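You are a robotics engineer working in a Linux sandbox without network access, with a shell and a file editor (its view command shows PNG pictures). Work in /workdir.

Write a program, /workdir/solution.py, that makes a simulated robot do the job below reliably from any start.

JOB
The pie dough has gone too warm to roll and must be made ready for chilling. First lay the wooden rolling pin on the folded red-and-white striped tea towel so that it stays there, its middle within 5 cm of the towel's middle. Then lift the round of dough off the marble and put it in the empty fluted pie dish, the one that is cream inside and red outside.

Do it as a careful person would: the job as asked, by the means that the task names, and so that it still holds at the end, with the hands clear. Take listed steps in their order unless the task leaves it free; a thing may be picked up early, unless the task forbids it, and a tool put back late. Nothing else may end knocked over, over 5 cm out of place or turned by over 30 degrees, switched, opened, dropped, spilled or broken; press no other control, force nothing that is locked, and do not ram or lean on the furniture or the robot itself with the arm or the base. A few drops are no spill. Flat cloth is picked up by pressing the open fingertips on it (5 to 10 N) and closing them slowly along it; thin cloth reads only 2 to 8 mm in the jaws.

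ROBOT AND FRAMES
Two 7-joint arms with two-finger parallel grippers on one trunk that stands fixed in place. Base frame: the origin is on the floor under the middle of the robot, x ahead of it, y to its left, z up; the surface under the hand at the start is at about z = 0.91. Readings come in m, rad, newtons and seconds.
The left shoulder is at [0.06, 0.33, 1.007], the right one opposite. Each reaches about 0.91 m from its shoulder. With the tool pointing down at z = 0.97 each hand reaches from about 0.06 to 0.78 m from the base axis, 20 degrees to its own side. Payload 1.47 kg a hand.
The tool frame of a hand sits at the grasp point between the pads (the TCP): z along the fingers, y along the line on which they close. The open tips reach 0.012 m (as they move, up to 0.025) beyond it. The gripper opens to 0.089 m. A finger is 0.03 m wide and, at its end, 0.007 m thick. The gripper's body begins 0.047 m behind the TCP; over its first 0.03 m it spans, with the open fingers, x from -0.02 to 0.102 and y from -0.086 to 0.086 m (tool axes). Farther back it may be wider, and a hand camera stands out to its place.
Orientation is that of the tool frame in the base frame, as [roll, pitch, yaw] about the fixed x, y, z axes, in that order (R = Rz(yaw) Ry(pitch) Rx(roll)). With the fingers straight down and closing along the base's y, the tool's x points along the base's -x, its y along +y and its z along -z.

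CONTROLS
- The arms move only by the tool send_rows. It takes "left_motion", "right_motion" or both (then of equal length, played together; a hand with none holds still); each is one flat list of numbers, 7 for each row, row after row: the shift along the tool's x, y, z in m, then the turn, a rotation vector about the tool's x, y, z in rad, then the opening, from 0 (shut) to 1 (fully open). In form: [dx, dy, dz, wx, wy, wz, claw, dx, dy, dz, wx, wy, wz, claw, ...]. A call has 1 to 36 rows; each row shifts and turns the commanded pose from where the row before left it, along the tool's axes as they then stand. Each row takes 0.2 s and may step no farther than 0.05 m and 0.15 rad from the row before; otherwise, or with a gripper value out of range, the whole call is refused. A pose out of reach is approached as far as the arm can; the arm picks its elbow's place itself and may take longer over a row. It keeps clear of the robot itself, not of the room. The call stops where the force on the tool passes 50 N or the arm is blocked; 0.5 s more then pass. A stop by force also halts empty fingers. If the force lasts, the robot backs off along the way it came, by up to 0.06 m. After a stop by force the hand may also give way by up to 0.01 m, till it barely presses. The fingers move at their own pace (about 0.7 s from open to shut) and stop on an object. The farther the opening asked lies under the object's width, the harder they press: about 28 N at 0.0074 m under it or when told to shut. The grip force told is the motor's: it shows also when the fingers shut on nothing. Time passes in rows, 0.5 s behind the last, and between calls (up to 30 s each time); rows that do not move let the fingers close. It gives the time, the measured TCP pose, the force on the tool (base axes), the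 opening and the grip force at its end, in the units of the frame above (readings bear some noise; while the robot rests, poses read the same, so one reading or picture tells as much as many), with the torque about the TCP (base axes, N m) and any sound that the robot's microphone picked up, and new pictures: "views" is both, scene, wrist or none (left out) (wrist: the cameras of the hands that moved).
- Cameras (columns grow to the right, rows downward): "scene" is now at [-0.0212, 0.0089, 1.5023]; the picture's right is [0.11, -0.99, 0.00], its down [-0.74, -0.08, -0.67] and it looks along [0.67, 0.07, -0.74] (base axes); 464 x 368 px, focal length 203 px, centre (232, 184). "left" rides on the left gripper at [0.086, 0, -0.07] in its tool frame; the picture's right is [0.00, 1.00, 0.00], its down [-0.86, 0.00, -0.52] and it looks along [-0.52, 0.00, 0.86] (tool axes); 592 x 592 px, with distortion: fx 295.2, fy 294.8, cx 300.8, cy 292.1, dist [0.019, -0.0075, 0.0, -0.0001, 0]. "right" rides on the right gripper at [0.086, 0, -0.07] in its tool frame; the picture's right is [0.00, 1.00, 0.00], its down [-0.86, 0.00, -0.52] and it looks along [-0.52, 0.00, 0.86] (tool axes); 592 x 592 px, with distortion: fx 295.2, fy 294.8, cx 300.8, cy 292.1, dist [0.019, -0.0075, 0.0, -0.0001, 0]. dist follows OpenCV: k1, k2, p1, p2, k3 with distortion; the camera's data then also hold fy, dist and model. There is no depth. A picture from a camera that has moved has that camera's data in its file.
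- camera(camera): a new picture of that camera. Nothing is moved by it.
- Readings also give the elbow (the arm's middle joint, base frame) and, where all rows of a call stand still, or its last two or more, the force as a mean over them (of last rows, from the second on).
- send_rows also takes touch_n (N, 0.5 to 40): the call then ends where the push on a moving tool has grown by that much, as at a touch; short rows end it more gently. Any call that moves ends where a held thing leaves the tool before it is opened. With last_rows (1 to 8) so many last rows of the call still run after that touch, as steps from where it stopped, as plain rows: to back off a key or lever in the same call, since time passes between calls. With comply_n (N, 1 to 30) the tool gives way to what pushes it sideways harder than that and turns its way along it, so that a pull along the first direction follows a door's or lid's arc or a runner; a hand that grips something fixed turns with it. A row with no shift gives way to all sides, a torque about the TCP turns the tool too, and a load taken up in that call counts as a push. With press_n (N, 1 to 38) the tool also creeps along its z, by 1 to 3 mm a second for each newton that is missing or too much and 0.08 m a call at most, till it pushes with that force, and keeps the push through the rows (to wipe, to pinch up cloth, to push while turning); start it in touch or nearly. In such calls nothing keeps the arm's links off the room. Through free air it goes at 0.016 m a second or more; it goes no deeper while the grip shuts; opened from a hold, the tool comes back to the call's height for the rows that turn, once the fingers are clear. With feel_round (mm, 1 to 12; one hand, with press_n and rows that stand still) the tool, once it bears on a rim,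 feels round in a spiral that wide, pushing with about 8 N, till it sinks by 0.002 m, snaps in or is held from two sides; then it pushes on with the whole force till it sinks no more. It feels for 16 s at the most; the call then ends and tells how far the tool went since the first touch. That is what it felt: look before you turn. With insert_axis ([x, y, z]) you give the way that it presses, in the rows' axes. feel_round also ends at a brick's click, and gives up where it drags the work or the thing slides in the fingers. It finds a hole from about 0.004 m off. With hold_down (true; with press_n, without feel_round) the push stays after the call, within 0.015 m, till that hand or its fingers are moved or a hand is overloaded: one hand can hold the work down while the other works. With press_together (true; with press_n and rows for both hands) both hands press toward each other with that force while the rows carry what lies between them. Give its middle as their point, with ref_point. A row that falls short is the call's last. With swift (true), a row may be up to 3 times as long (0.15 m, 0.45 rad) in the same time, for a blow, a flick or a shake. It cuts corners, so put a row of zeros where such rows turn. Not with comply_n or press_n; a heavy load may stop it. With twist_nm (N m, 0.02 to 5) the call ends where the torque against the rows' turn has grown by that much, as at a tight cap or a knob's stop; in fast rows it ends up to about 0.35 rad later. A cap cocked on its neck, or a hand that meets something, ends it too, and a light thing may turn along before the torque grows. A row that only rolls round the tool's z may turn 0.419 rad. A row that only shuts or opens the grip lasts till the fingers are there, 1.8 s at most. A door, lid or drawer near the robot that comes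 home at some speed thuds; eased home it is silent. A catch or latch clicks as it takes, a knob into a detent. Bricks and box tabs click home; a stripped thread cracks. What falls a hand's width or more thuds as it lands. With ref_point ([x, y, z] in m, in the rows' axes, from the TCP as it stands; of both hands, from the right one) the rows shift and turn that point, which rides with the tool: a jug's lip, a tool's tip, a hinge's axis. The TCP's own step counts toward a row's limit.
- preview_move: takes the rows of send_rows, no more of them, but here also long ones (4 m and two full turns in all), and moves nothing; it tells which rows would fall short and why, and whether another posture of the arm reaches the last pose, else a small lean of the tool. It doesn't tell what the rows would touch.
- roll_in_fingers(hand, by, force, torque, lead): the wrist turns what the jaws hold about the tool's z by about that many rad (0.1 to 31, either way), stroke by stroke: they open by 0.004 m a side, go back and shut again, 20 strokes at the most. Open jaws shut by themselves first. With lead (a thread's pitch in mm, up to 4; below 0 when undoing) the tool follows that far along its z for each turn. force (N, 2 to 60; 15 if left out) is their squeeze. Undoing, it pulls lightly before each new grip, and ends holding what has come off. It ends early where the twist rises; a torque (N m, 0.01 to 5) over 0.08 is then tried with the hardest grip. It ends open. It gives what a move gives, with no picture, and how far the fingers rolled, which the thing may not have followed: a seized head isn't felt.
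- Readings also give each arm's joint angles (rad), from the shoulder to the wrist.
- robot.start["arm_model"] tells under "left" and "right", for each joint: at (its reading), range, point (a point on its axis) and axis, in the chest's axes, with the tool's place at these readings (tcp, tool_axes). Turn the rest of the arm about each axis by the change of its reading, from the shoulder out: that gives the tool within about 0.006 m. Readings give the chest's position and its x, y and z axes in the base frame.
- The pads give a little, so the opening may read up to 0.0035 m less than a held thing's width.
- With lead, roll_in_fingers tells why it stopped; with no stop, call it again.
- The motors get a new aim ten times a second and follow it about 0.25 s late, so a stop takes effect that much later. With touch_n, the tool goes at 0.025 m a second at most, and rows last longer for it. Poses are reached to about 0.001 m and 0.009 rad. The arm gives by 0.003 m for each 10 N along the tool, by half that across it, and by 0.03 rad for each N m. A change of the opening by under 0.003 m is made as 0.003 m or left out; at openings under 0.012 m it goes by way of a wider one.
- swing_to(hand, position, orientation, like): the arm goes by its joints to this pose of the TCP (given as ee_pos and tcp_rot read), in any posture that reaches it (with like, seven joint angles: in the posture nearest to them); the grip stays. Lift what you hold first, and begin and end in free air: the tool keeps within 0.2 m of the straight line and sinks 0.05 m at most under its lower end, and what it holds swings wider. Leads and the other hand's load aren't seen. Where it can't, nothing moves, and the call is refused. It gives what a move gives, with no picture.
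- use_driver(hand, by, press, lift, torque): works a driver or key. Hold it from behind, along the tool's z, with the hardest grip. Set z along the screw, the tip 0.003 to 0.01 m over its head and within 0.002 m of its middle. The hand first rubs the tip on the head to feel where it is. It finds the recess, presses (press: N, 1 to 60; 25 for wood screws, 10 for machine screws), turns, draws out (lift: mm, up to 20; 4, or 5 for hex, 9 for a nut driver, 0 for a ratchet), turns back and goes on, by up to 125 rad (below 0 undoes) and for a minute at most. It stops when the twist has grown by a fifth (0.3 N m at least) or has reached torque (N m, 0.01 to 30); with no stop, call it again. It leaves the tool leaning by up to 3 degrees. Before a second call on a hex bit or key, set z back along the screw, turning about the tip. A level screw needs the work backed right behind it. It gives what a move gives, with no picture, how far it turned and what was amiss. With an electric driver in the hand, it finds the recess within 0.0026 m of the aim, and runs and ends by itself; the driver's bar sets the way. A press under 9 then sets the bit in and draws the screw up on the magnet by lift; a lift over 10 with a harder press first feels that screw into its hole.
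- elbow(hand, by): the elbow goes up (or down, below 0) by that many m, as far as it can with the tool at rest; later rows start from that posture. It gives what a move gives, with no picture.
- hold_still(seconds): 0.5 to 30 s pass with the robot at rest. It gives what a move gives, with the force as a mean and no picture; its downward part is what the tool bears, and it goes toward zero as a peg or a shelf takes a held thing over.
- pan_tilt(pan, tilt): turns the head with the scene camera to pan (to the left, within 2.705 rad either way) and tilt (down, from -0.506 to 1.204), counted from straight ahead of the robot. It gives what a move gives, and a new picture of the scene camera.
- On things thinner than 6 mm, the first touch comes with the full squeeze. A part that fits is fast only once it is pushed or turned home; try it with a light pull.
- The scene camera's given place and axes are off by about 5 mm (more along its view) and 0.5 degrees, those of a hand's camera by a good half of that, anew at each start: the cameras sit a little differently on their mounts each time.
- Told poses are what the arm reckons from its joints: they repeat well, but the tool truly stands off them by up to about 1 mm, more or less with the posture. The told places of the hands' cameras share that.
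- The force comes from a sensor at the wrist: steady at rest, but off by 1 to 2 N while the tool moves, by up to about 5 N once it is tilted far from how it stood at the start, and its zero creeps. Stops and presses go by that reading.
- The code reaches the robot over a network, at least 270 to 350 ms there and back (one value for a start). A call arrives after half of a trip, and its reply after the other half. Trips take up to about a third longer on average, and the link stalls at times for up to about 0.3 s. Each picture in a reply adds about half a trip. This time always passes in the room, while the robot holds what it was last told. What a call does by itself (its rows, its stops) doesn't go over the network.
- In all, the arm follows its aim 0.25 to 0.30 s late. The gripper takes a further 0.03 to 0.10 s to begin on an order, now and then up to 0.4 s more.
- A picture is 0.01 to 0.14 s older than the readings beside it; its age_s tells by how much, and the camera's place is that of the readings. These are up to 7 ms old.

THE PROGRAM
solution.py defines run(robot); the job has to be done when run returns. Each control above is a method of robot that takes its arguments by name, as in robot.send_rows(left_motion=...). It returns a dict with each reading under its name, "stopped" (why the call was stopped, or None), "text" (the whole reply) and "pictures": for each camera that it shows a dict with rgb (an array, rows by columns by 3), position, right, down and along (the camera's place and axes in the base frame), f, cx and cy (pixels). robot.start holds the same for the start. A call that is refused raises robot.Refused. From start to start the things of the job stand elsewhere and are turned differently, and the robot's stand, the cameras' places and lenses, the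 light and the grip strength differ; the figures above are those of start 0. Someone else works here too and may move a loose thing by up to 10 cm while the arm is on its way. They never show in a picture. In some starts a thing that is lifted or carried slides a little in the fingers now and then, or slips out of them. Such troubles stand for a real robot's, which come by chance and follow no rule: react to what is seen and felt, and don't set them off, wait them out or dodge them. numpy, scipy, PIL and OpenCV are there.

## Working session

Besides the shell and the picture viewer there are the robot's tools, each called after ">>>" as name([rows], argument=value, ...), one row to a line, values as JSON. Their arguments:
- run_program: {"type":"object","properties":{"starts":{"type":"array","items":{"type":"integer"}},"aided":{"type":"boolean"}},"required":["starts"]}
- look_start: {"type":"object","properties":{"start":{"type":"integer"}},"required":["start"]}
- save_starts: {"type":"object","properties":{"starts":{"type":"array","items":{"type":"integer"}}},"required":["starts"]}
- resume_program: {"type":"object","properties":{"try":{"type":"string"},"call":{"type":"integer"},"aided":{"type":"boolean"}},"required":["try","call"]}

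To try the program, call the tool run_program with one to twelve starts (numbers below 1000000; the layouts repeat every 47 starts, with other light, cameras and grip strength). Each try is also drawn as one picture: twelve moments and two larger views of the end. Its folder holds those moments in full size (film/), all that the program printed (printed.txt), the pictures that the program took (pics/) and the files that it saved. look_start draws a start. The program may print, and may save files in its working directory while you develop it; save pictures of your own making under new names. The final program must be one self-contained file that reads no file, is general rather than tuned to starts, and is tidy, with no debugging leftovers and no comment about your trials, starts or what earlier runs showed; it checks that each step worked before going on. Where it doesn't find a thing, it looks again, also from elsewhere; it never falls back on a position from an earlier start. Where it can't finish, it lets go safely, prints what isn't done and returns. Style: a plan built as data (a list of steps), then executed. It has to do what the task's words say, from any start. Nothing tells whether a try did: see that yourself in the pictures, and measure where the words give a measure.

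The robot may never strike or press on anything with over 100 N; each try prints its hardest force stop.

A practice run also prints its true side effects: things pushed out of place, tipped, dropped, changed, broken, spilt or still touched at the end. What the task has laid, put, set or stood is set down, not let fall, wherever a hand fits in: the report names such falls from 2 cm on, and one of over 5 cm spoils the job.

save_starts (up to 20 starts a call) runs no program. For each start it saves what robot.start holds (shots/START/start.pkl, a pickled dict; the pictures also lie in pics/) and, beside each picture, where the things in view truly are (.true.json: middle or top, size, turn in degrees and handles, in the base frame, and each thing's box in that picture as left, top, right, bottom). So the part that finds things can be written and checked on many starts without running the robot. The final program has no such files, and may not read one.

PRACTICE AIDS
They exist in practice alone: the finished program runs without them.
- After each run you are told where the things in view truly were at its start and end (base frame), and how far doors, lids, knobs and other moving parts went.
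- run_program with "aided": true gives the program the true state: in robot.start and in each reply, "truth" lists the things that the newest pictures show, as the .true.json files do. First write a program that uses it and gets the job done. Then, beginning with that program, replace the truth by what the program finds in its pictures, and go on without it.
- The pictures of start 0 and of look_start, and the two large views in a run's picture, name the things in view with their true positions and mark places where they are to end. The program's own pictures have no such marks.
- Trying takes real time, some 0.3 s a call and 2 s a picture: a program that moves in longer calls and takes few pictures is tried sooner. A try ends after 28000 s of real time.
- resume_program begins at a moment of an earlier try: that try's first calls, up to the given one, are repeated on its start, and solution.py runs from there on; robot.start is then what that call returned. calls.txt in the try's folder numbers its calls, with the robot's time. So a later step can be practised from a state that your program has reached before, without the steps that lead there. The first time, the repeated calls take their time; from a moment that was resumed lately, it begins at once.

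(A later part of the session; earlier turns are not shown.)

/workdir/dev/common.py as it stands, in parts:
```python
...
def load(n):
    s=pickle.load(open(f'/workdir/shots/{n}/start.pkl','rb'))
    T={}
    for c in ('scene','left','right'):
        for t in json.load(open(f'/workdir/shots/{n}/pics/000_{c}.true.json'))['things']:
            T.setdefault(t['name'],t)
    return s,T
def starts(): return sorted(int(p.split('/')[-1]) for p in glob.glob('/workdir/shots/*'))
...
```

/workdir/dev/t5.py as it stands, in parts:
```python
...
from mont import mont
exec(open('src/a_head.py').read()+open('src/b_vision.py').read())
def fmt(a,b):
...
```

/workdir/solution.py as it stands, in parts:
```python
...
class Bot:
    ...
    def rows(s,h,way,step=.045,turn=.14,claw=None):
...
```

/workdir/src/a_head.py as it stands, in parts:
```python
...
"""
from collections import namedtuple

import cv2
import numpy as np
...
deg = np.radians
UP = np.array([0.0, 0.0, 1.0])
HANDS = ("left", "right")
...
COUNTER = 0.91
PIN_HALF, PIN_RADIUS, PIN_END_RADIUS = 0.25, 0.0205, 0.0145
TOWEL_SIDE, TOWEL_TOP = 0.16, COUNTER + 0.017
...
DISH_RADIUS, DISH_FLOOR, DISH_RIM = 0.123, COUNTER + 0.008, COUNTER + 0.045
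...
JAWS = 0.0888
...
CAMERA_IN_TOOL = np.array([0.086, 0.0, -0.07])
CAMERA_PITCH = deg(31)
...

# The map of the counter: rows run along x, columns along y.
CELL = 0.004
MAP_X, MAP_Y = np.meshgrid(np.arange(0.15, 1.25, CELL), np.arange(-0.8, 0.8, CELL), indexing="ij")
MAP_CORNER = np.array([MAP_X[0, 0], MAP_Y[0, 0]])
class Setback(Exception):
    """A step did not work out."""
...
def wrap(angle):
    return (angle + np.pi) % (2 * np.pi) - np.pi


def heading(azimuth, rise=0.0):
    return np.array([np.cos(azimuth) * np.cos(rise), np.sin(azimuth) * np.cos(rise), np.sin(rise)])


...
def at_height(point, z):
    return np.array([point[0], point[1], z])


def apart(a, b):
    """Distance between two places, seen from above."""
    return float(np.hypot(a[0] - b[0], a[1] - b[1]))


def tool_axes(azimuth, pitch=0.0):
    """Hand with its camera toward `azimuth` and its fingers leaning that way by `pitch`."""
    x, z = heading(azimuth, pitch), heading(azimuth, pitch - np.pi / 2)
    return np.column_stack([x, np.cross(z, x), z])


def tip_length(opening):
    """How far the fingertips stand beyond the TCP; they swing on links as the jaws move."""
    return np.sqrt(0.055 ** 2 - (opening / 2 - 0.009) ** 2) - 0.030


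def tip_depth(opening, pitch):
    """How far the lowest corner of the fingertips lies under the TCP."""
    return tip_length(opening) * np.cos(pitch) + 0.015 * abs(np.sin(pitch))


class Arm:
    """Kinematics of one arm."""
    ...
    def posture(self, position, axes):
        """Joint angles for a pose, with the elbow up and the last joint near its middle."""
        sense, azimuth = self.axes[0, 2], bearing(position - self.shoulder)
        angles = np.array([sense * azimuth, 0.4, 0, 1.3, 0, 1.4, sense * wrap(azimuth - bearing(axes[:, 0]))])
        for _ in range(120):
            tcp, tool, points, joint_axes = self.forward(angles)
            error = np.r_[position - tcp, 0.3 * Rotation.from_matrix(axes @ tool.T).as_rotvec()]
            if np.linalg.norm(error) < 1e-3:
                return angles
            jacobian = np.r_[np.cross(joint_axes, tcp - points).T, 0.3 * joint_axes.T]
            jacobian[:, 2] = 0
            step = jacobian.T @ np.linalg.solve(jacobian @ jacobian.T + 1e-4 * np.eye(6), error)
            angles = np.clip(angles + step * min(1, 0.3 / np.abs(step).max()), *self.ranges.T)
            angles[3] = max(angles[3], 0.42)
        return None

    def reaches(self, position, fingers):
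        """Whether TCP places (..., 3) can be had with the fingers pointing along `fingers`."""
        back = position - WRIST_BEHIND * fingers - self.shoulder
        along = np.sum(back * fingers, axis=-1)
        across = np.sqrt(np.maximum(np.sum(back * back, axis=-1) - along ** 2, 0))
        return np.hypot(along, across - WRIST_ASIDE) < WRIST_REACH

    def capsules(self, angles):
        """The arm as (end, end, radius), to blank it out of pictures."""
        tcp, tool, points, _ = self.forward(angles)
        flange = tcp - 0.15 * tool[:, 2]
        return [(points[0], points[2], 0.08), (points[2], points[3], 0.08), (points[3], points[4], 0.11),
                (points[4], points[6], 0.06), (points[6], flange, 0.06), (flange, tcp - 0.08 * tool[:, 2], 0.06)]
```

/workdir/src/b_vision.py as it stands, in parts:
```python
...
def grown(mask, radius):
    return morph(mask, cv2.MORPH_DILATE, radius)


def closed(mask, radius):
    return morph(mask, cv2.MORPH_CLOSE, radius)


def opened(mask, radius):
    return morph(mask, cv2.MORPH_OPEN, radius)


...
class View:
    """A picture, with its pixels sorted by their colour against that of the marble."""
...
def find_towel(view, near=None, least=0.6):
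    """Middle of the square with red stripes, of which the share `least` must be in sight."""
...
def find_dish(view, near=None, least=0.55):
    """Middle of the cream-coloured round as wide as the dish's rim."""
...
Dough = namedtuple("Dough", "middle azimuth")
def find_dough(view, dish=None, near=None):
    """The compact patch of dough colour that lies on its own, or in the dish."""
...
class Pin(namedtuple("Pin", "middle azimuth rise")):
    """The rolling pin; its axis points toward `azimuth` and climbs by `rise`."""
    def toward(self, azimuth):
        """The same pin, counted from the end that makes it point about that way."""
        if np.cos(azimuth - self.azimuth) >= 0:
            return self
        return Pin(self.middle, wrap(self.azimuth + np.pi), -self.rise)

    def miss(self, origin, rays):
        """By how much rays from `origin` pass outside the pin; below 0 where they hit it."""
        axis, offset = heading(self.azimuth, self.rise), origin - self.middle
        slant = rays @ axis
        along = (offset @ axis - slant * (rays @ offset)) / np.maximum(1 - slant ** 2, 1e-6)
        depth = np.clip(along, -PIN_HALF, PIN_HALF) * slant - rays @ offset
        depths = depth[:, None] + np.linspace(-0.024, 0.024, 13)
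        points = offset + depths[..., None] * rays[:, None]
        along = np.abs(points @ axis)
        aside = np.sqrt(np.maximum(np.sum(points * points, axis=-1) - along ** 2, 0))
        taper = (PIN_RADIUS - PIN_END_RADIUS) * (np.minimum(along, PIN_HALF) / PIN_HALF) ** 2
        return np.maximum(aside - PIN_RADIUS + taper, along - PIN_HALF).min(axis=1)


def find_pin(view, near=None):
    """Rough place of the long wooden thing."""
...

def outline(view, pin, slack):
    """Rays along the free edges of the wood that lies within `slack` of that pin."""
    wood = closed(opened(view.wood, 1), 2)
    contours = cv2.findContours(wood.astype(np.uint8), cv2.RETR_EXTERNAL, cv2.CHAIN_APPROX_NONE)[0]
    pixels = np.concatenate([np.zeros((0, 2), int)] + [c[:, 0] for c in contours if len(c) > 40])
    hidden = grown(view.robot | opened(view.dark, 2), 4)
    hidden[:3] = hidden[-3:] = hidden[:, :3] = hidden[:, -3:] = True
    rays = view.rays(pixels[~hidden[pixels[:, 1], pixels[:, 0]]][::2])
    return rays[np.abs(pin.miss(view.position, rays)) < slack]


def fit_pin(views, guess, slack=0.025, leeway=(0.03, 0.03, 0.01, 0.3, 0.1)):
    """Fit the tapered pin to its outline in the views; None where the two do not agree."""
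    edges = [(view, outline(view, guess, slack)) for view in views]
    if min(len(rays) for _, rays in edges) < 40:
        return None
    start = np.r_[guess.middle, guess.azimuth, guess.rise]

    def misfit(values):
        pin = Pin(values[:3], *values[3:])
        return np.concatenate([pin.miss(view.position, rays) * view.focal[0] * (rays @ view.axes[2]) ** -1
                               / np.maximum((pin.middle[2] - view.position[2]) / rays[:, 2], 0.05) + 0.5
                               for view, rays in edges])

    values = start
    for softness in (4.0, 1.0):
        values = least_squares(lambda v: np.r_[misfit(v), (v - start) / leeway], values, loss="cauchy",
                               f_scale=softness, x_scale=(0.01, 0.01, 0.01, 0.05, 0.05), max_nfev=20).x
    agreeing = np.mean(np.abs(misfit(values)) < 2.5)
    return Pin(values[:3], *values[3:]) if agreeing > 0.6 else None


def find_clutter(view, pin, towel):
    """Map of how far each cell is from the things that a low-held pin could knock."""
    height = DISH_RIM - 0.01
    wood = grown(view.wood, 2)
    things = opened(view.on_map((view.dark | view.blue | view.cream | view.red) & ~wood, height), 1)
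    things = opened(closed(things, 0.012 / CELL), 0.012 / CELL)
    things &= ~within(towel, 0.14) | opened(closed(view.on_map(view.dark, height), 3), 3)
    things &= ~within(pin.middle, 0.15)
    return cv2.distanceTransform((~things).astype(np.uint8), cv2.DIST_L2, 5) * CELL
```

```bash
cd /workdir && python3 - <<'EOF'
import re
h=open('src/a_head.py').read()
h=h.replace('''    def capsules(self, angles):''','''    def nearest(self, position, axes):
        """That place, drawn toward the shoulder as far as it must be to come within reach."""
        places = position - np.arange(0, 0.6, 0.004)[:, None] * heading(self.bearing(position))
        return places[np.argmax(self.reaches(places, axes[:, 2]))]

    def bearing(self, position):
        return bearing(position - self.shoulder)

    def capsules(self, angles):''')
h=h.replace("sense, azimuth = self.axes[0, 2], bearing(position - self.shoulder)","sense, azimuth = self.axes[0, 2], self.bearing(position)")
h=h.replace('''def tool_axes(azimuth''','''def off_segment(points, start, end):
    """Distance of points (..., 3) from a straight stretch, seen from above."""
    offsets, stretch = (points - start)[..., :2], (end - start)[:2]
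    share = np.clip(offsets @ stretch / max(stretch @ stretch, 1e-9), 0, 1)
    return np.linalg.norm(offsets - share[..., None] * stretch, axis=-1)


def tool_axes(azimuth''')
open('src/a_head.py','w').write(h)

v=open('src/b_vision.py').read()
i=v.index('def outline(');j=v.index('def find_clutter(')
v=v[:i]+'''def outline(view, pin, slack):
    """Rays along the free edges of the wood that lies within `slack` of that pin's line."""
    wood = closed(opened(view.wood, 1), 2)
    contours = cv2.findContours(wood.astype(np.uint8), cv2.RETR_EXTERNAL, cv2.CHAIN_APPROX_NONE)[0]
    pixels = np.concatenate([np.zeros((0, 2), int)] + [c[:, 0] for c in contours if len(c) > 40])
    hidden = grown(view.robot | opened(view.dark, 2), 4)
    hidden[:3] = hidden[-3:] = hidden[:, :3] = hidden[:, -3:] = True
    pixels = pixels[~hidden[pixels[:, 1], pixels[:, 0]]]
    rays = view.rays(pixels[::1 + len(pixels) // 500])
    return rays[np.min([pin.slid(by).miss(view.position, rays) for by in (-0.1, 0.1)], axis=0) < slack]


def fit_pin(views, guess, slack=0.025, leeway=(0.02, 0.02, 0.003, 0.2, 0.05)):
    """Fit the tapered pin to its outline in the views; None where the two do not agree."""
    edges = [(view, outline(view, guess, slack)) for view in views]
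    if min(len(rays) for _, rays in edges) < 40:
        return None
    start = np.r_[guess.middle, guess.azimuth, guess.rise]

    def misfit(pin):
        """In pixels."""
        return np.concatenate([pin.miss(view.position, rays) * view.focal[0] * np.abs(rays[:, 2])
                               / (view.position[2] - guess.middle[2]) + 0.5 for view, rays in edges])

    def refined(pin, softness):
        fit = least_squares(lambda v: np.r_[misfit(Pin(v[:3], *v[3:])), (v - start) / leeway],
                            np.r_[pin.middle, pin.azimuth, pin.rise], loss="cauchy", f_scale=softness,
                            x_scale=(0.01, 0.01, 0.01, 0.05, 0.05), max_nfev=20)
        return Pin(fit.x[:3], *fit.x[3:])

    pin = refined(guess, 4.0)
    pin = min((pin.slid(by) for by in np.arange(-0.1, 0.1, 0.004)),
              key=lambda slid: np.log1p((misfit(slid) / 3) ** 2).sum() + 50 * apart(slid.middle, guess.middle))
    pin = refined(pin, 1.0)
    return pin if np.mean(np.abs(misfit(pin)) < 2.5) > 0.6 else None


'''+v[j:]
v=v.replace('''    def miss(self, origin, rays):''','''    def slid(self, by):
        return self._replace(middle=self.middle + by * heading(self.azimuth, self.rise))

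    def spine(self):
        """Points along the axis from end to end."""
        return self.middle + np.linspace(-PIN_HALF, PIN_HALF, 21)[:, None] * heading(self.azimuth, self.rise)

    def miss(self, origin, rays):''')
open('src/b_vision.py','w').write(v)
EOF
cat > src/c_rig.py <<'EOF'

# ---------------------------------------------------------------- the robot

class Rig:
    """The robot with its newest readings, moved by poses in the base frame."""

    def __init__(self, robot):
        self.robot, self.readings = robot, dict(robot.start)
        self.arms = {hand: Arm(robot.start, hand) for hand in HANDS}
        self.claws = dict.fromkeys(HANDS, 1.0)
        self.tints = {}

    def call(self, control, **arguments):
        try:
            reply = getattr(self.robot, control)(**arguments)
        except self.robot.Refused as refusal:
            raise Setback(f"{control} was refused: {refusal}") from None
        self.readings.update(reply)
        return reply

    def pose(self, hand):
        turn = Rotation.from_euler("xyz", self.readings[hand + "_tcp_rot"])
        return np.array(self.readings[hand + "_ee_pos"]), turn.as_matrix()

    def opening(self, hand):
        return self.readings[hand + "_gripper_width"]

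    def squeeze(self, hand):
        return self.readings[hand + "_grasp_force"]

    def look(self, camera):
        picture = self.call("camera", camera=camera)["pictures"][camera]
        capsules = [capsule for hand in HANDS if hand != camera
                    for capsule in self.arms[hand].capsules(self.readings[hand + "_joint angles"])]
        view = View(picture, self.tints.get(camera), capsules, on_hand=camera in HANDS)
        self.tints.setdefault(camera, view.tint)
        return view

    def swing(self, hand, position, axes):
        """Go through free air by the joints, into a posture with the elbow up."""
        posture = self.arms[hand].posture(position, axes)
        if posture is None:
            raise Setback(f"the {hand} arm has no posture for {position.round(2)}")
        reply = self.call("swing_to", hand=hand, position=position.tolist(), like=posture.tolist(),
                          orientation=Rotation.from_matrix(axes).as_euler("xyz").tolist())
        if reply["stopped"]:
            raise Setback(reply["stopped"])

    def send(self, hand, rows, **options):
        """Play rows; tells whether they ended at the touch asked for. Other stops are setbacks."""
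        for first in range(0, len(rows), 36):
            batch = np.array(rows[first:first + 36], float)
            stopped = self.call("send_rows", **{hand + "_motion": batch.ravel().tolist()}, **options)["stopped"]
            self.claws[hand] = batch[-1, 6]
            if stopped and "touch_n" in options and "as much as was asked" in stopped:
                return True
            if stopped:
                raise Setback(stopped)
        return False

    def move(self, hand, way, step=0.04, **options):
        """Go straight from pose to pose along `way`, by `step` a row; tells whether it touched."""
        (position, axes), rows = self.pose(hand), []
        for goal, goal_axes in way:
            turn = Rotation.from_matrix(axes.T @ goal_axes).as_rotvec()
            count = int(max(np.linalg.norm(goal - position) / step, np.linalg.norm(turn) / 0.13)) + 1
            for _ in range(count):
                rows.append([*axes.T @ (goal - position) / count, *turn / count, self.claws[hand]])
                axes = axes @ Rotation.from_rotvec(turn / count).as_matrix()
            position = goal
        touched = self.send(hand, rows, **options)
        if not touched and np.linalg.norm(self.pose(hand)[0] - position) > 0.015:
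            raise Setback(f"the {hand} hand fell short of {position.round(2)}")
        return touched

    def grip(self, hand, claws, **options):
        """Take the jaws through these openings, one a row."""
        self.send(hand, [[0] * 6 + [claw] for claw in claws], **options)

    def open(self, hand, claw=1.0, rows=1):
        self.grip(hand, np.linspace(self.opening(hand) / JAWS, claw, rows + 1)[1:].clip(0, 1))

    def withdraw(self, hand):
        """Draw the hand back along its fingers, and up clear of everything on the counter."""
        (position, axes), arm = self.pose(hand), self.arms[hand]
        if position[2] < CLEAR_HEIGHT - 0.01:
            back = position - 0.06 * axes[:, 2]
            high = at_height(back, max(back[2], CLEAR_HEIGHT))
            self.move(hand, [(arm.nearest(place, axes), axes) for place in (back, high)], step=0.03)

    def park(self, hand):
        side = 1 if hand == "left" else -1
        position = PARKED * [1, side, 1]
        if np.linalg.norm(self.pose(hand)[0] - position) > 0.02:
            self.withdraw(hand)
            self.swing(hand, position, tool_axes(side * deg(10)))

    def look_from_above(self, hand, target, azimuth=None, height=0.36):
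        """A view of `target` by the hand's camera, from as nearly overhead as the arm reaches."""
        arm = self.arms[hand]
        azimuth = arm.bearing(target) if azimuth is None else azimuth
        for back in np.arange(0, 0.6, 0.02):
            camera = target + height * UP - back * heading(arm.bearing(target))
            ahead = (target - camera) @ heading(azimuth)
            axes = tool_axes(azimuth, CAMERA_PITCH + np.arctan2(ahead, height) + deg(6))
            position = camera - axes @ CAMERA_IN_TOOL
            if arm.reaches(position, axes[:, 2]):
                self.withdraw(hand)
                self.swing(hand, position, axes)
                return self.look(hand)
        raise Setback(f"the {hand} camera cannot be brought near {target.round(2)}")

    def nearer_hand(self, place):
        return min(HANDS, key=lambda hand: apart(place, self.arms[hand].shoulder))

EOF
cat > src/d_plan.py <<'EOF'

# ---------------------------------------------------------------- choosing how to hold and lay things

def pin_grip(pin, pitch):
    """The pose that has the pin's middle between the pads, with the tips just off what it lies on."""
    axes = tool_axes(pin.azimuth, pitch + pin.rise)
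    above = tip_depth(2 * PIN_RADIUS, pitch) - PIN_RADIUS + 0.002
    return pin.middle - axes[:, 2] * above / np.cos(pitch), axes


def crowding(job, pin):
    """How much too near a pin comes to the other things."""
    cells = np.clip(np.round((pin.spine()[:, :2] - MAP_CORNER) / CELL).astype(int), 0, np.array(MAP_X.shape) - 1)
    return max(0.0, 0.06 - job.clutter[cells[:, 0], cells[:, 1]].min())


def pin_places(job, start_azimuth):
    """Ways for the pin to lie on the towel, with what each costs, the best first."""
    places = []
    for azimuth in start_azimuth + deg(np.arange(-135, 136, 5)):
        for hand, arm in job.rig.arms.items():
            if abs(wrap(azimuth - arm.bearing(job.towel))) > deg(100):
                continue
            for short in (0.0, 0.01, 0.02, 0.03, 0.038):
                middle = at_height(job.towel - short * heading(arm.bearing(job.towel)), TOWEL_TOP + PIN_RADIUS)
                pin = Pin(middle, azimuth, 0.0)
                cost = 3 * (short / 0.02) ** 2 + 3 * abs(azimuth - start_azimuth) + 400 * crowding(job, pin)
                if job.dough is not None:
                    cost += 400 * max(0, 0.13 - off_segment(pin.spine(), job.dough.middle, job.dough.middle).min())
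                if job.dough is not None and job.dish is not None:
                    cost += 200 * max(0, 0.1 - off_segment(pin.spine(), job.dough.middle, job.dish).min())
                places.append((cost, hand, pin))
    return sorted(places, key=lambda place: place[0])


def can_hold_pin(arm, pin, pitch, spare=0.0):
    """Whether the arm reaches the pin as it lies and lifted, even if it lay farther by `spare`."""
    position, axes = pin_grip(pin, pitch)
    position = position + spare * heading(arm.bearing(position))
    return arm.reaches(np.array([position, position + 0.04 * UP]), axes[:, 2]).all()


def choose_pin_grip(job):
    """The hand, the end of the pin that its camera faces, and the lean of its fingers."""
    choices = []
    for pin in (job.pin.toward(job.pin.azimuth + turn) for turn in (0, np.pi)):
        places = pin_places(job, pin.azimuth)
        for hand, arm in job.rig.arms.items():
            if abs(wrap(pin.azimuth - arm.bearing(pin.middle))) > deg(125):
                continue
            for pitch in deg(np.arange(0, 49, 4)):
                if can_hold_pin(arm, pin, pitch, 0.005):
                    costs = (cost for cost, by, place in places if by == hand and can_hold_pin(arm, place, pitch, 0.005))
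                    choices.append((next(costs, np.inf) + 30 * abs(pitch - deg(24)), hand, pin, pitch))
    cost, *choice = min(choices, key=lambda entry: entry[0], default=(np.inf,))
    if cost == np.inf:
        raise Setback("no arm reaches both the pin and the towel")
    return choice


def choose_pin_place(job):
    """Where on the towel the held pin is to lie."""
    for _, hand, place in pin_places(job, job.pin.azimuth):
        if hand == job.hand and can_hold_pin(job.rig.arms[hand], place, job.pitch):
            return place
    raise Setback("the towel is out of reach")


def pin_way(job, place):
    """Poses that carry the pin to just over `place`: low, unless there are things in the way."""
    def pins(lead, height):
        return [Pin(at_height(job.pin.middle + share * (place.middle - job.pin.middle), height),
                    job.pin.azimuth + min(1, lead * share) * wrap(place.azimuth - job.pin.azimuth), 0.0)
                for share in np.linspace(0, 1, 7)]

    lead = min((1.0, 1.5, 3.0), key=lambda lead: sum(crowding(job, pin) for pin in pins(lead, PIN_CARRY)))
    way = pins(lead, PIN_CARRY)
    if max(crowding(job, pin) for pin in way[2:]) > 0.05:
        way = pins(lead, PIN_CARRY_HIGH) + way[-1:]
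    arm = job.rig.arms[job.hand]
    return [(arm.nearest(position, axes), axes) for position, axes in (pin_grip(pin, job.pitch) for pin in way)]


def least_pitch(arm, place, azimuth):
    """The most upright hand that reaches a place and just above it; None if none does."""
    for pitch in deg(np.arange(0, 47, 2)):
        if arm.reaches(np.array([place, place + 0.04 * UP]), heading(azimuth, pitch - np.pi / 2)).all():
            return pitch
    return None


def dough_grips(job, hand):
    """Ways for a hand to pinch the dough, as (cost, azimuth, pitch); best upright, across its narrow side."""
    arm, middle = job.rig.arms[hand], at_height(job.dough.middle, PINCH_HEIGHT)
    for azimuth in arm.bearing(middle) + deg(np.arange(-100, 101, 5)):
        pitch = least_pitch(arm, middle, azimuth)
        if pitch is not None:
            cost = 2 * pitch + 0.3 * np.sin(azimuth - job.dough.azimuth) ** 2
            if job.pin is not None:
                fingers = middle + np.outer([-0.07, 0.07], heading(azimuth + np.pi / 2))
                cost += 20 * max(0, 0.045 - off_segment(job.pin.spine(), *fingers).min())
            yield cost, azimuth, pitch


def dough_places(job, hand, start_azimuth):
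    """Ways for a hand to hold the dough down in the dish, as (cost, position, azimuth, pitch)."""
    arm = job.rig.arms[hand]
    for short in (0.0, 0.01, 0.02, 0.03):
        position = at_height(job.dish - short * heading(arm.bearing(job.dish)), RELEASE_HEIGHT)
        for azimuth in arm.bearing(job.dish) + deg(np.arange(-100, 101, 10)):
            pitch = least_pitch(arm, position, azimuth)
            if pitch is not None:
                cost = 0.7 * pitch + 0.1 * abs(wrap(azimuth - start_azimuth)) + 130 * short ** 2
                yield cost, position, azimuth, pitch


def cheapest(choices, what):
    choice = min(choices, key=lambda entry: entry[0], default=None)
    if choice is None:
        raise Setback(f"{what} is out of reach")
    return choice


def choose_dough_hand(job):
    choices = []
    for hand in HANDS:
        grip = min(dough_grips(job, hand), default=None)
        if grip is not None:
            choices += [(grip[0] + place[0], hand) for place in dough_places(job, hand, grip[1])]
    return cheapest(choices, "the dough or the dish")[1]

EOF
cat > src/e_steps.py <<'EOF'

# ---------------------------------------------------------------- steps

class Job:
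    """Where the things were last seen, and how the working hand deals with them."""

    def __init__(self, robot):
        self.rig = Rig(robot)
        self.pin = self.towel = self.dough = self.dish = self.clutter = None
        self.hand = self.pitch = self.place = self.load = None
        self.pin_views = []

    @property
    def arm(self):
        return self.rig.arms[self.hand]


def lookouts(rig):
    """Views of the counter, first from the head and then from the hands."""
    for pan in (0.0, 0.5, -0.5):
        rig.call("pan_tilt", pan=pan, tilt=0.75)
        yield rig.look("scene")
    for hand, spot in (("right", (0.7, -0.2)), ("left", (0.55, 0.3)), ("left", (0.8, 0.1)), ("right", (0.5, -0.3))):
        yield rig.look_from_above(hand, at_height(spot, COUNTER), height=0.42)
        rig.park(hand)


def survey(job, needed):
    """Take both hands out of the way and find the things afresh."""
    for hand in HANDS:
        job.rig.park(hand)
    job.pin = job.towel = job.dough = job.dish = job.clutter = None
    for view in lookouts(job.rig):
        job.towel = find_towel(view, least=0.35) if job.towel is None else job.towel
        job.dish = find_dish(view) if job.dish is None else job.dish
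        job.dough = job.dough or find_dough(view, job.dish)
        job.pin = job.pin or find_pin(view)
        if job.clutter is None:
            job.clutter = view
        missing = [thing for thing in needed if getattr(job, thing) is None]
        if not missing:
            if job.pin is not None and job.towel is not None:
                job.clutter = find_clutter(job.clutter, job.pin, job.towel)
            for hand in HANDS:
                job.rig.park(hand)
            return
    raise Setback("cannot find the " + " or the ".join(missing))


def seen(thing, name):
    if thing is None:
        raise Setback(f"the {name} is not where it was")
    return thing


def look_at_pin(job, hand):
    """Measure the pin from above, with the camera square to it so that no finger hides it."""
    outward = job.rig.arms[hand].bearing(job.pin.middle)
    azimuth = outward + wrap(4 * (job.pin.azimuth - outward)) / 4
    view = job.rig.look_from_above(hand, job.pin.middle, azimuth)
    job.pin = seen(fit_pin([view], seen(find_pin(view, job.pin.middle), "pin")), "pin")
    job.pin_views = [view]
    return view


def size_up_pin(job):
    job.hand = choose_pin_grip(job)[0]
    view = look_at_pin(job, job.hand)
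    towel = find_towel(view, job.towel)
    job.towel = job.towel if towel is None else towel
    job.dough = find_dough(view, job.dish) or job.dough
    hand, job.pin, job.pitch = choose_pin_grip(job)
    if hand != job.hand:
        job.rig.park(job.hand)
        job.hand = hand
        look_at_pin(job, hand)
        job.pin = job.pin.toward(choose_pin_grip(job)[1].azimuth)


def reach_for_pin(job):
    rig, hand = job.rig, job.hand
    position, axes = pin_grip(job.pin, job.pitch)
    rig.move(hand, [(job.arm.nearest(position + 0.1 * UP, axes), axes)])
    job.pin = seen(fit_pin([*job.pin_views, rig.look(hand)], job.pin), "pin")
    position, axes = pin_grip(job.pin, job.pitch)
    rig.move(hand, [(position + 0.04 * UP, axes)], step=0.03)
    rig.move(hand, [(position, axes)], step=0.005, touch_n=10)
    if rig.pose(hand)[0][2] > position[2] + 0.006:
        raise Setback("the fingers met something over the pin")


def check_pin_is_held(job):
    if not 0.033 < job.rig.opening(job.hand) < 0.046:
        job.load = None
        raise Setback("the pin is not in the fingers")


def lift_pin(job):
    job.rig.grip(job.hand, [0.7, 0.55, 0.45, 0.0, 0.0])
    job.load = "pin"
    check_pin_is_held(job)
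    job.pin = Pin(at_height(job.pin.middle, PIN_CARRY), job.pin.azimuth, 0.0)
    job.rig.move(job.hand, [pin_grip(job.pin, job.pitch)], step=0.008)
    check_pin_is_held(job)


def carry_pin(job):
    """Bring the pin over the towel, and follow the towel if it is seen elsewhere from there."""
    for _ in range(4):
        job.place = choose_pin_place(job)
        job.rig.move(job.hand, pin_way(job, job.place), step=0.025)
        job.pin = job.place._replace(middle=at_height(job.place.middle, PIN_CARRY))
        check_pin_is_held(job)
        expected, job.towel = job.towel, seen(find_towel(job.rig.look(job.hand), job.towel, least=0.2), "towel")
        if apart(expected, job.towel) < 0.012:
            return


def set_pin_down(job):
    position, axes = pin_grip(job.place, job.pitch)
    job.rig.move(job.hand, [(position - 0.008 * UP, axes)], step=0.002, touch_n=6)
    if job.rig.pose(job.hand)[0][2] > position[2] + 0.015:
        raise Setback("the pin met something over the towel")
    job.rig.open(job.hand, rows=8)
    job.load = None
    job.rig.withdraw(job.hand)


def pin_seems_laid(job):
    return apart(job.pin.middle, job.towel) < 0.06


def pin_is_laid(job):
    view = look_at_pin(job, job.rig.nearer_hand(job.pin.middle))
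    job.towel = seen(find_towel(view, job.towel, least=0.35), "towel")
    return apart(job.pin.middle, job.towel) < 0.045


def size_up_dough(job):
    job.hand = choose_dough_hand(job)
    view = job.rig.look_from_above(job.hand, job.dough.middle, height=0.3)
    job.dough = seen(find_dough(view, job.dish, job.dough.middle), "dough")


def reach_for_dough(job):
    """Bring the open fingers down on the dough, following it if it is seen elsewhere from close by."""
    rig, hand = job.rig, job.hand
    _, azimuth, job.pitch = cheapest(dough_grips(job, hand), "the dough")
    axes = tool_axes(azimuth, job.pitch)
    rig.move(hand, [(job.arm.nearest(job.dough.middle + 0.1 * UP, axes), axes)])
    dough = seen(find_dough(rig.look(hand), job.dish, job.dough.middle), "dough")
    if apart(dough.middle, job.dough.middle) > 0.02:
        raise Setback("the dough is not where it was")
    tips = at_height(job.dough.middle, PINCH_HEIGHT - tip_length(JAWS) + 0.015 * np.sin(job.pitch))
    position = tips - tip_length(JAWS) * axes[:, 2]
    rig.move(hand, [(position + 0.04 * UP, axes)], step=0.03)
    rig.move(hand, [(position, axes)], step=0.005, touch_n=8)


def check_dough_is_held(job):
    if job.rig.opening(job.hand) < PINCH_CLAW * JAWS + 0.0005 or job.rig.squeeze(job.hand) < 2:
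        job.load = None
        raise Setback("the dough is not in the fingers")


def pinch_dough(job):
    """Press the open tips on the dough and close them slowly along it."""
    job.rig.grip(job.hand, [1.0] * 6 + [*np.linspace(1, PINCH_CLAW, 20)], press_n=7.5)
    job.load = "dough"
    check_dough_is_held(job)


def dough_way(job, azimuth):
    """Poses that take the hanging dough from where the hand is to over its place in the dish."""
    position, axes = job.rig.pose(job.hand)
    _, job.place, goal_azimuth, goal_pitch = cheapest(dough_places(job, job.hand, azimuth), "the dish")
    way = [(position + rise * UP, axes) for rise in (0.015, 0.045) if position[2] < RELEASE_HEIGHT]
    for share in (0.2, 0.6, 1.0):
        axes = tool_axes(azimuth + share * wrap(goal_azimuth - azimuth), job.pitch + share * (goal_pitch - job.pitch))
        way.append((at_height(position + share * (job.place - position), DOUGH_CARRY), axes))
    job.pitch = goal_pitch
    return [(job.arm.nearest(position, axes), axes) for position, axes in way]


def carry_dough(job):
    """Bring the dough over the dish, and follow the dish if it is seen elsewhere from there."""
    rig, hand = job.rig, job.hand
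    for _ in range(3):
        rig.move(hand, dough_way(job, bearing(rig.pose(hand)[1][:, 0])))
        check_dough_is_held(job)
        expected, job.dish = job.dish, seen(find_dish(rig.look(hand), job.dish, least=0.25), "dish")
        if apart(expected, job.dish) < 0.02:
            return


def set_dough_down(job):
    rig, hand = job.rig, job.hand
    _, position, _, _ = cheapest(dough_places(job, hand, bearing(rig.pose(hand)[1][:, 0])), "the dish")
    axes = rig.pose(hand)[1]
    rig.move(hand, [(job.arm.nearest(position + rise * UP, axes), axes) for rise in (0.03, 0)], step=0.02)
    rig.open(hand, 0.5, rows=3)
    job.load = None
    rig.withdraw(hand)
    rig.open(hand)


def dough_seems_in_dish(job):
    return apart(job.dough.middle, job.dish) < 0.1


def dough_is_in_dish(job):
    view = job.rig.look_from_above(job.hand or job.rig.nearer_hand(job.dish), job.dish, height=0.3)
    job.dish = seen(find_dish(view, job.dish, least=0.4), "dish")
    job.dough = seen(find_dough(view, job.dish, job.dish), "dough")
    return apart(job.dough.middle, job.dish) < 0.06


def let_go(job):
    """After a setback: set down what is held, open the hand and take it clear."""
    rig, hand = job.rig, job.hand
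    if hand is None:
        return
    position, axes = rig.pose(hand)
    if job.load and rig.squeeze(hand) > 2 and rig.opening(hand) > 0.005:
        height = RELEASE_HEIGHT - 0.008 if job.load == "dough" else COUNTER + tip_depth(2 * PIN_RADIUS, job.pitch)
        if height < position[2]:
            rig.move(hand, [(at_height(position, height), axes)], step=0.004, touch_n=6)
    job.load = None
    rig.open(hand, rows=5)
    rig.withdraw(hand)


# ---------------------------------------------------------------- the plan

Goal = namedtuple("Goal", "words things steps seems_met is_met")

PLAN = [
    Goal("lay the rolling pin on the tea towel", ("pin", "towel"),
         [size_up_pin, reach_for_pin, lift_pin, carry_pin, set_pin_down],
         pin_seems_laid, pin_is_laid),
    Goal("put the dough in the pie dish", ("dough", "dish"),
         [size_up_dough, reach_for_dough, pinch_dough, carry_dough, set_dough_down],
         dough_seems_in_dish, dough_is_in_dish),
]


def pursue(job, goal):
    """Take a goal's steps until a look shows that it is met; tells whether it is."""
    for _ in range(ATTEMPTS):
        try:
            survey(job, goal.things)
            if goal.seems_met(job) and goal.is_met(job):
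                return True
            for step in goal.steps:
                step(job)
            if goal.is_met(job):
                return True
            print(f"Trying again to {goal.words}: it does not lie as it should.")
        except Setback as setback:
            print(f"Trying again to {goal.words}: {setback}.")
            with suppress(Setback):
                let_go(job)
    return False


def run(robot):
    job = Job(robot)
    undone = list(PLAN)
    while undone and pursue(job, undone[0]):
        undone.pop(0)
    for hand in HANDS:
        with suppress(Setback):
            job.rig.park(hand)
    print("Not done: " + "; ".join(goal.words for goal in undone) + "." if undone else "Done.")
EOF
python3 - <<'EOF'
h=open('/workdir/src/a_head.py').read()
h=h.replace("from collections import namedtuple\n","from collections import namedtuple\nfrom contextlib import suppress\n")
h=h.replace('''# The map of the counter''','''# How the job is done.
ATTEMPTS = 6
PARKED = np.array([0.3, 0.55, 1.25])
CLEAR_HEIGHT = COUNTER + 0.17
PIN_CARRY, PIN_CARRY_HIGH = COUNTER + 0.068, COUNTER + 0.11
PINCH_HEIGHT, PINCH_CLAW = COUNTER + 0.022, 0.095
DOUGH_CARRY, RELEASE_HEIGHT = COUNTER + 0.135, DISH_FLOOR + 0.043

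# The map of the counter''')
open('/workdir/src/a_head.py','w').write(h)
EOF
cat > dev/hook.py <<'EOF'


# ======== development hook (not part of the final program) ========
import json as _json, time as _time
_T = {}; _LOG = []; _N = [0]
_NAMES = {"pin": "rolling pin", "towel": "folded tea towel", "dough": "pie dough", "dish": "pie dish"}
def _note(rep):
    tr = rep.get("truth")
    if tr:
        if isinstance(tr, dict): tr = tr.get("things", tr)
        for t in tr:
            if t["name"] in _NAMES.values(): _T[t["name"]] = dict(t, at=rep.get("time"))
        _LOG.append({"call": _N[0], "truth": [t for t in tr if t["name"] in _NAMES.values()]})
_call = Rig.call
def _logged(self, control, **a):
    rep = _call(self, control, **a); _N[0] += 1; _note(rep)
    h = a.get("hand") or next((x for x in HANDS if x + "_motion" in a), None)
    _LOG.append({"call": _N[0], "control": control, "joints": {x: self.readings[x + "_joint angles"] for x in HANDS}})
    if h:
        r = self.readings
        print("   %2d t%5.1f %s %s p%s F%s w%.4f g%.1f e%.2f q%s %s" % (_N[0], r["time"], control[:5], h[0], np.round(r[h + "_ee_pos"], 3), np.round(r[h + "_ft_force"], 1), r[h + "_gripper_width"], r[h + "_grasp_force"], r[h + "_elbow"][2], np.round(r[h + "_joint angles"], 1), (rep["stopped"] or "")[:150]))
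    return rep
Rig.call = _logged
def _state(job):
    out = []
    for k, name in _NAMES.items():
        e = getattr(job, k); t = _T.get(name)
        if e is None: out.append(k + " None"); continue
        m = getattr(e, "middle", e)
        s = k + " " + (str(np.round(1000 * (m - t["centre"])).astype(int)[:3 if k == "pin" else 2]) if t else str(m.round(3)))
        if k == "pin":
            s += " az%.1f r%.1f" % (np.degrees(e.azimuth), np.degrees(e.rise))
            if t: s += " (%.0f t%.0f z%s)" % (t["yaw"], t["tilt"], t["foot_top_z"])
        if k == "dough" and t: s += " az%.0f (%s top %.3f)" % (np.degrees(e.azimuth), t["centre"], t["top_z"])
        out.append(s)
    return " | ".join(out) + (" | pitch %.0f" % np.degrees(job.pitch) if job.pitch is not None else "")
def _wrap(f):
    def g(job, *a):
        t = _time.process_time()
        try:
            r = f(job, *a); return r
        finally:
            print("%s@%d [%.1fs] %s" % (f.__name__, _N[0], _time.process_time() - t, _state(job)))
    return g
survey = _wrap(survey)
PLAN = [g._replace(steps=[_wrap(s) for s in g.steps], is_met=_wrap(g.is_met)) for g in PLAN]
_run = run
def run(robot):
    _T.clear(); _LOG.clear(); _N[0] = 0; _note(robot.start)
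    try: _run(robot)
    finally: _json.dump(_LOG, open("log.json", "w"))
EOF
cat > dev/build.sh <<'EOF'
#!/bin/bash
cd /workdir
if [ "$1" = final ]; then cat src/[a-e]_*.py > solution.py; else cat src/[a-e]_*.py dev/hook.py $1 > solution.py; fi
python3 -m py_compile solution.py && rm -rf __pycache__ && wc -l solution.py
EOF
chmod +x dev/build.sh; dev/build.sh
cat > dev/t6.py <<'EOF'
import sys,time;sys.path.insert(0,'dev')
from common import *
exec(''.join(open(f).read() for f in sorted(glob.glob('src/[a-e]_*.py'))))
class R: pass
for n in starts():
    s,T=load(n);r=R();r.start=s;job=Job(r)
    g=lambda k:np.array(T[k]['centre'])
    job.pin=Pin(g('rolling pin'),deg(T['rolling pin']['yaw']+180),deg(4));job.towel=g('folded tea towel');job.dish=g('pie dish');job.dough=Dough(g('pie dough'),deg(90))
    caps=[c for h in HANDS for c in Arm(s,h).capsules(s[h+'_joint angles'])]
    v=View(s['pictures']['scene'],None,caps)
    job.clutter=find_clutter(v,job.pin,job.towel)
    t=time.time()
    job.hand,job.pin,job.pitch=choose_pin_grip(job);pl=choose_pin_place(job);t1=time.time()-t
    way=pin_way(job,pl)
    ok=[job.arm.posture(*w) is not None for w in way+[pin_grip(job.pin,job.pitch),pin_grip(pl,job.pitch)]]
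    print('%2d %5s az %4.0f pitch %2.0f -> az %4.0f short %.3f crowd %.3f dough %.3f z %.3f %s %.2fs'%(n,job.hand,np.degrees(job.pin.azimuth),np.degrees(job.pitch),np.degrees(pl.azimuth),apart(pl.middle,job.towel),crowding(job,pl),off_segment(pl.spine(),job.dough.middle,job.dough.middle).min(),way[0][0][2],all(ok),t1),end=' || ')
    job.pin=pl;t=time.time()
    h=choose_dough_hand(job);c,az,p=min(dough_grips(job,h));c2,pos,az2,p2=cheapest(dough_places(job,h,az),'')
    print('%5s az %4.0f pitch %2.0f -> az %4.0f pitch %2.0f short %.2f %.2fs'%(h,*np.degrees([az,p,az2,p2]),apart(pos,job.dish),time.time()-t))
EOF
python3 dev/t6.py
```

```text
1021 solution.py
 0  left az  -91 pitch 36 -> az   -6 short 0.000 crowd 0.010 dough 0.203 z 0.988 True 0.31s ||  left az  -89 pitch  0 -> az  -85 pitch  0 short 0.00 0.03s
 1 right az   88 pitch 48 -> az   28 short 0.020 crowd 0.000 dough 0.136 z 0.987 True 0.26s || right az  -90 pitch  0 -> az  -58 pitch  0 short 0.00 0.03s
 2 right az   89 pitch 48 -> az   49 short 0.020 crowd 0.060 dough 0.133 z 1.029 True 0.25s || right az   88 pitch  0 -> az   80 pitch 20 short 0.01 0.08s
 3 right az   88 pitch 24 -> az   48 short 0.000 crowd 0.060 dough 0.223 z 1.029 True 0.22s ||  left az  -92 pitch  4 -> az  -92 pitch  0 short 0.00 0.05s
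 4 right az   88 pitch 32 -> az   53 short 0.038 crowd 0.026 dough 0.268 z 1.030 True 0.25s || right az   90 pitch  0 -> az   71 pitch 16 short 0.01 0.07s
 5 right az   88 pitch 40 -> az    8 short 0.000 crowd 0.040 dough 0.119 z 0.987 True 0.24s || right az   91 pitch  0 -> az   90 pitch  0 short 0.00 0.02s
 6 right az   88 pitch 48 -> az   38 short 0.000 crowd 0.038 dough 0.126 z 1.029 True 0.30s ||  left az  -92 pitch  4 -> az  -94 pitch  0 short 0.00 0.05s
 7 right az   88 pitch 44 -> az   48 short 0.010 crowd 0.000 dough 0.148 z 0.987 True 0.22s || right az   88 pitch  0 -> az   66 pitch 30 short 0.01 0.08s
 8 right az   89 pitch 24 -> az   29 short 0.010 crowd 0.060 dough 0.243 z 1.029 True 0.24s ||  left az  -92 pitch  4 -> az  -93 pitch  0 short 0.00 0.05s
10 right az   88 pitch 32 -> az   33 short 0.000 crowd 0.000 dough 0.164 z 0.988 True 0.19s || right az  -89 pitch  0 -> az  -47 pitch  0 short 0.02 0.04s
11  left az  -91 pitch 44 -> az  -21 short 0.000 crowd 0.000 dough 0.228 z 0.987 True 0.23s ||  left az  -66 pitch  6 -> az  -65 pitch  0 short 0.00 0.06s
12 right az  -92 pitch 24 -> az   -7 short 0.010 crowd 0.042 dough 0.163 z 0.987 True 0.20s || right az   90 pitch  0 -> az   78 pitch 24 short 0.01 0.08s
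13  left az  -92 pitch 44 -> az  -52 short 0.010 crowd 0.000 dough 0.202 z 1.029 True 0.24s ||  left az  -92 pitch  4 -> az  -90 pitch  0 short 0.00 0.05s
14  left az  -92 pitch 48 -> az  -12 short 0.000 crowd 0.000 dough 0.196 z 0.987 True 0.31s ||  left az  -92 pitch  4 -> az  -87 pitch  0 short 0.00 0.05s
15 right az   88 pitch 28 -> az   33 short 0.010 crowd 0.026 dough 0.135 z 0.988 True 0.25s ||  left az  -89 pitch  0 -> az  -84 pitch  0 short 0.00 0.04s
16  left az  -91 pitch 44 -> az  -66 short 0.030 crowd 0.040 dough 0.179 z 1.029 True 0.22s ||  left az  -59 pitch 12 -> az  -55 pitch  0 short 0.00 0.07s
17  left az  -92 pitch 48 -> az  -32 short 0.010 crowd 0.000 dough 0.222 z 0.987 True 0.27s || right az   90 pitch  0 -> az   85 pitch 18 short 0.01 0.07s
18 right az  -92 pitch 36 -> az  -12 short 0.000 crowd 0.044 dough 0.156 z 1.030 True 0.29s ||  left az  -92 pitch  4 -> az  -94 pitch  0 short 0.00 0.05s
19  left az  -92 pitch 32 -> az  -52 short 0.000 crowd 0.017 dough 0.260 z 1.030 True 0.15s || right az   88 pitch  0 -> az   84 pitch  0 short 0.00 0.02s
20  left az  -92 pitch 40 -> az  -42 short 0.010 crowd 0.000 dough 0.200 z 1.029 True 0.25s ||  left az  -88 pitch  0 -> az  -90 pitch  0 short 0.00 0.05s
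21 right az  -92 pitch 48 -> az  -12 short 0.000 crowd 0.000 dough 0.144 z 0.987 True 0.25s || right az  -90 pitch  0 -> az  -51 pitch  0 short 0.00 0.03s
22 right az  -92 pitch 48 -> az  -12 short 0.030 crowd 0.000 dough 0.215 z 0.987 True 0.28s || right az   91 pitch  0 -> az   92 pitch  0 short 0.00 0.03s
23 right az   88 pitch 44 -> az   33 short 0.010 crowd 0.000 dough 0.123 z 0.987 True 0.23s || right az   88 pitch  0 -> az   84 pitch 20 short 0.01 0.07s
24 right az   88 pitch 48 -> az   23 short 0.010 crowd 0.000 dough 0.204 z 0.987 True 0.23s || right az   88 pitch  0 -> az   61 pitch 28 short 0.01 0.09s
25 right az   89 pitch 40 -> az   19 short 0.010 crowd 0.000 dough 0.254 z 0.987 True 0.30s ||  left az  -88 pitch  0 -> az  -87 pitch  0 short 0.00 0.04s
26 right az  -92 pitch 32 -> az  -17 short 0.000 crowd 0.000 dough 0.163 z 0.988 True 0.24s || right az   88 pitch  0 -> az   84 pitch  0 short 0.00 0.02s
27 right az   88 pitch 28 -> az   28 short 0.000 crowd 0.060 dough 0.172 z 1.030 True 0.30s ||  left az  -91 pitch  0 -> az  -91 pitch  0 short 0.00 0.04s
28 right az   88 pitch 28 -> az   18 short 0.010 crowd 0.036 dough 0.211 z 1.030 True 0.27s ||  left az  -92 pitch  4 -> az  -92 pitch  0 short 0.00 0.04s
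29 right az   88 pitch 40 -> az   28 short 0.010 crowd 0.003 dough 0.131 z 0.987 True 0.24s || right az   90 pitch  0 -> az   88 pitch 10 short 0.01 0.06s
```

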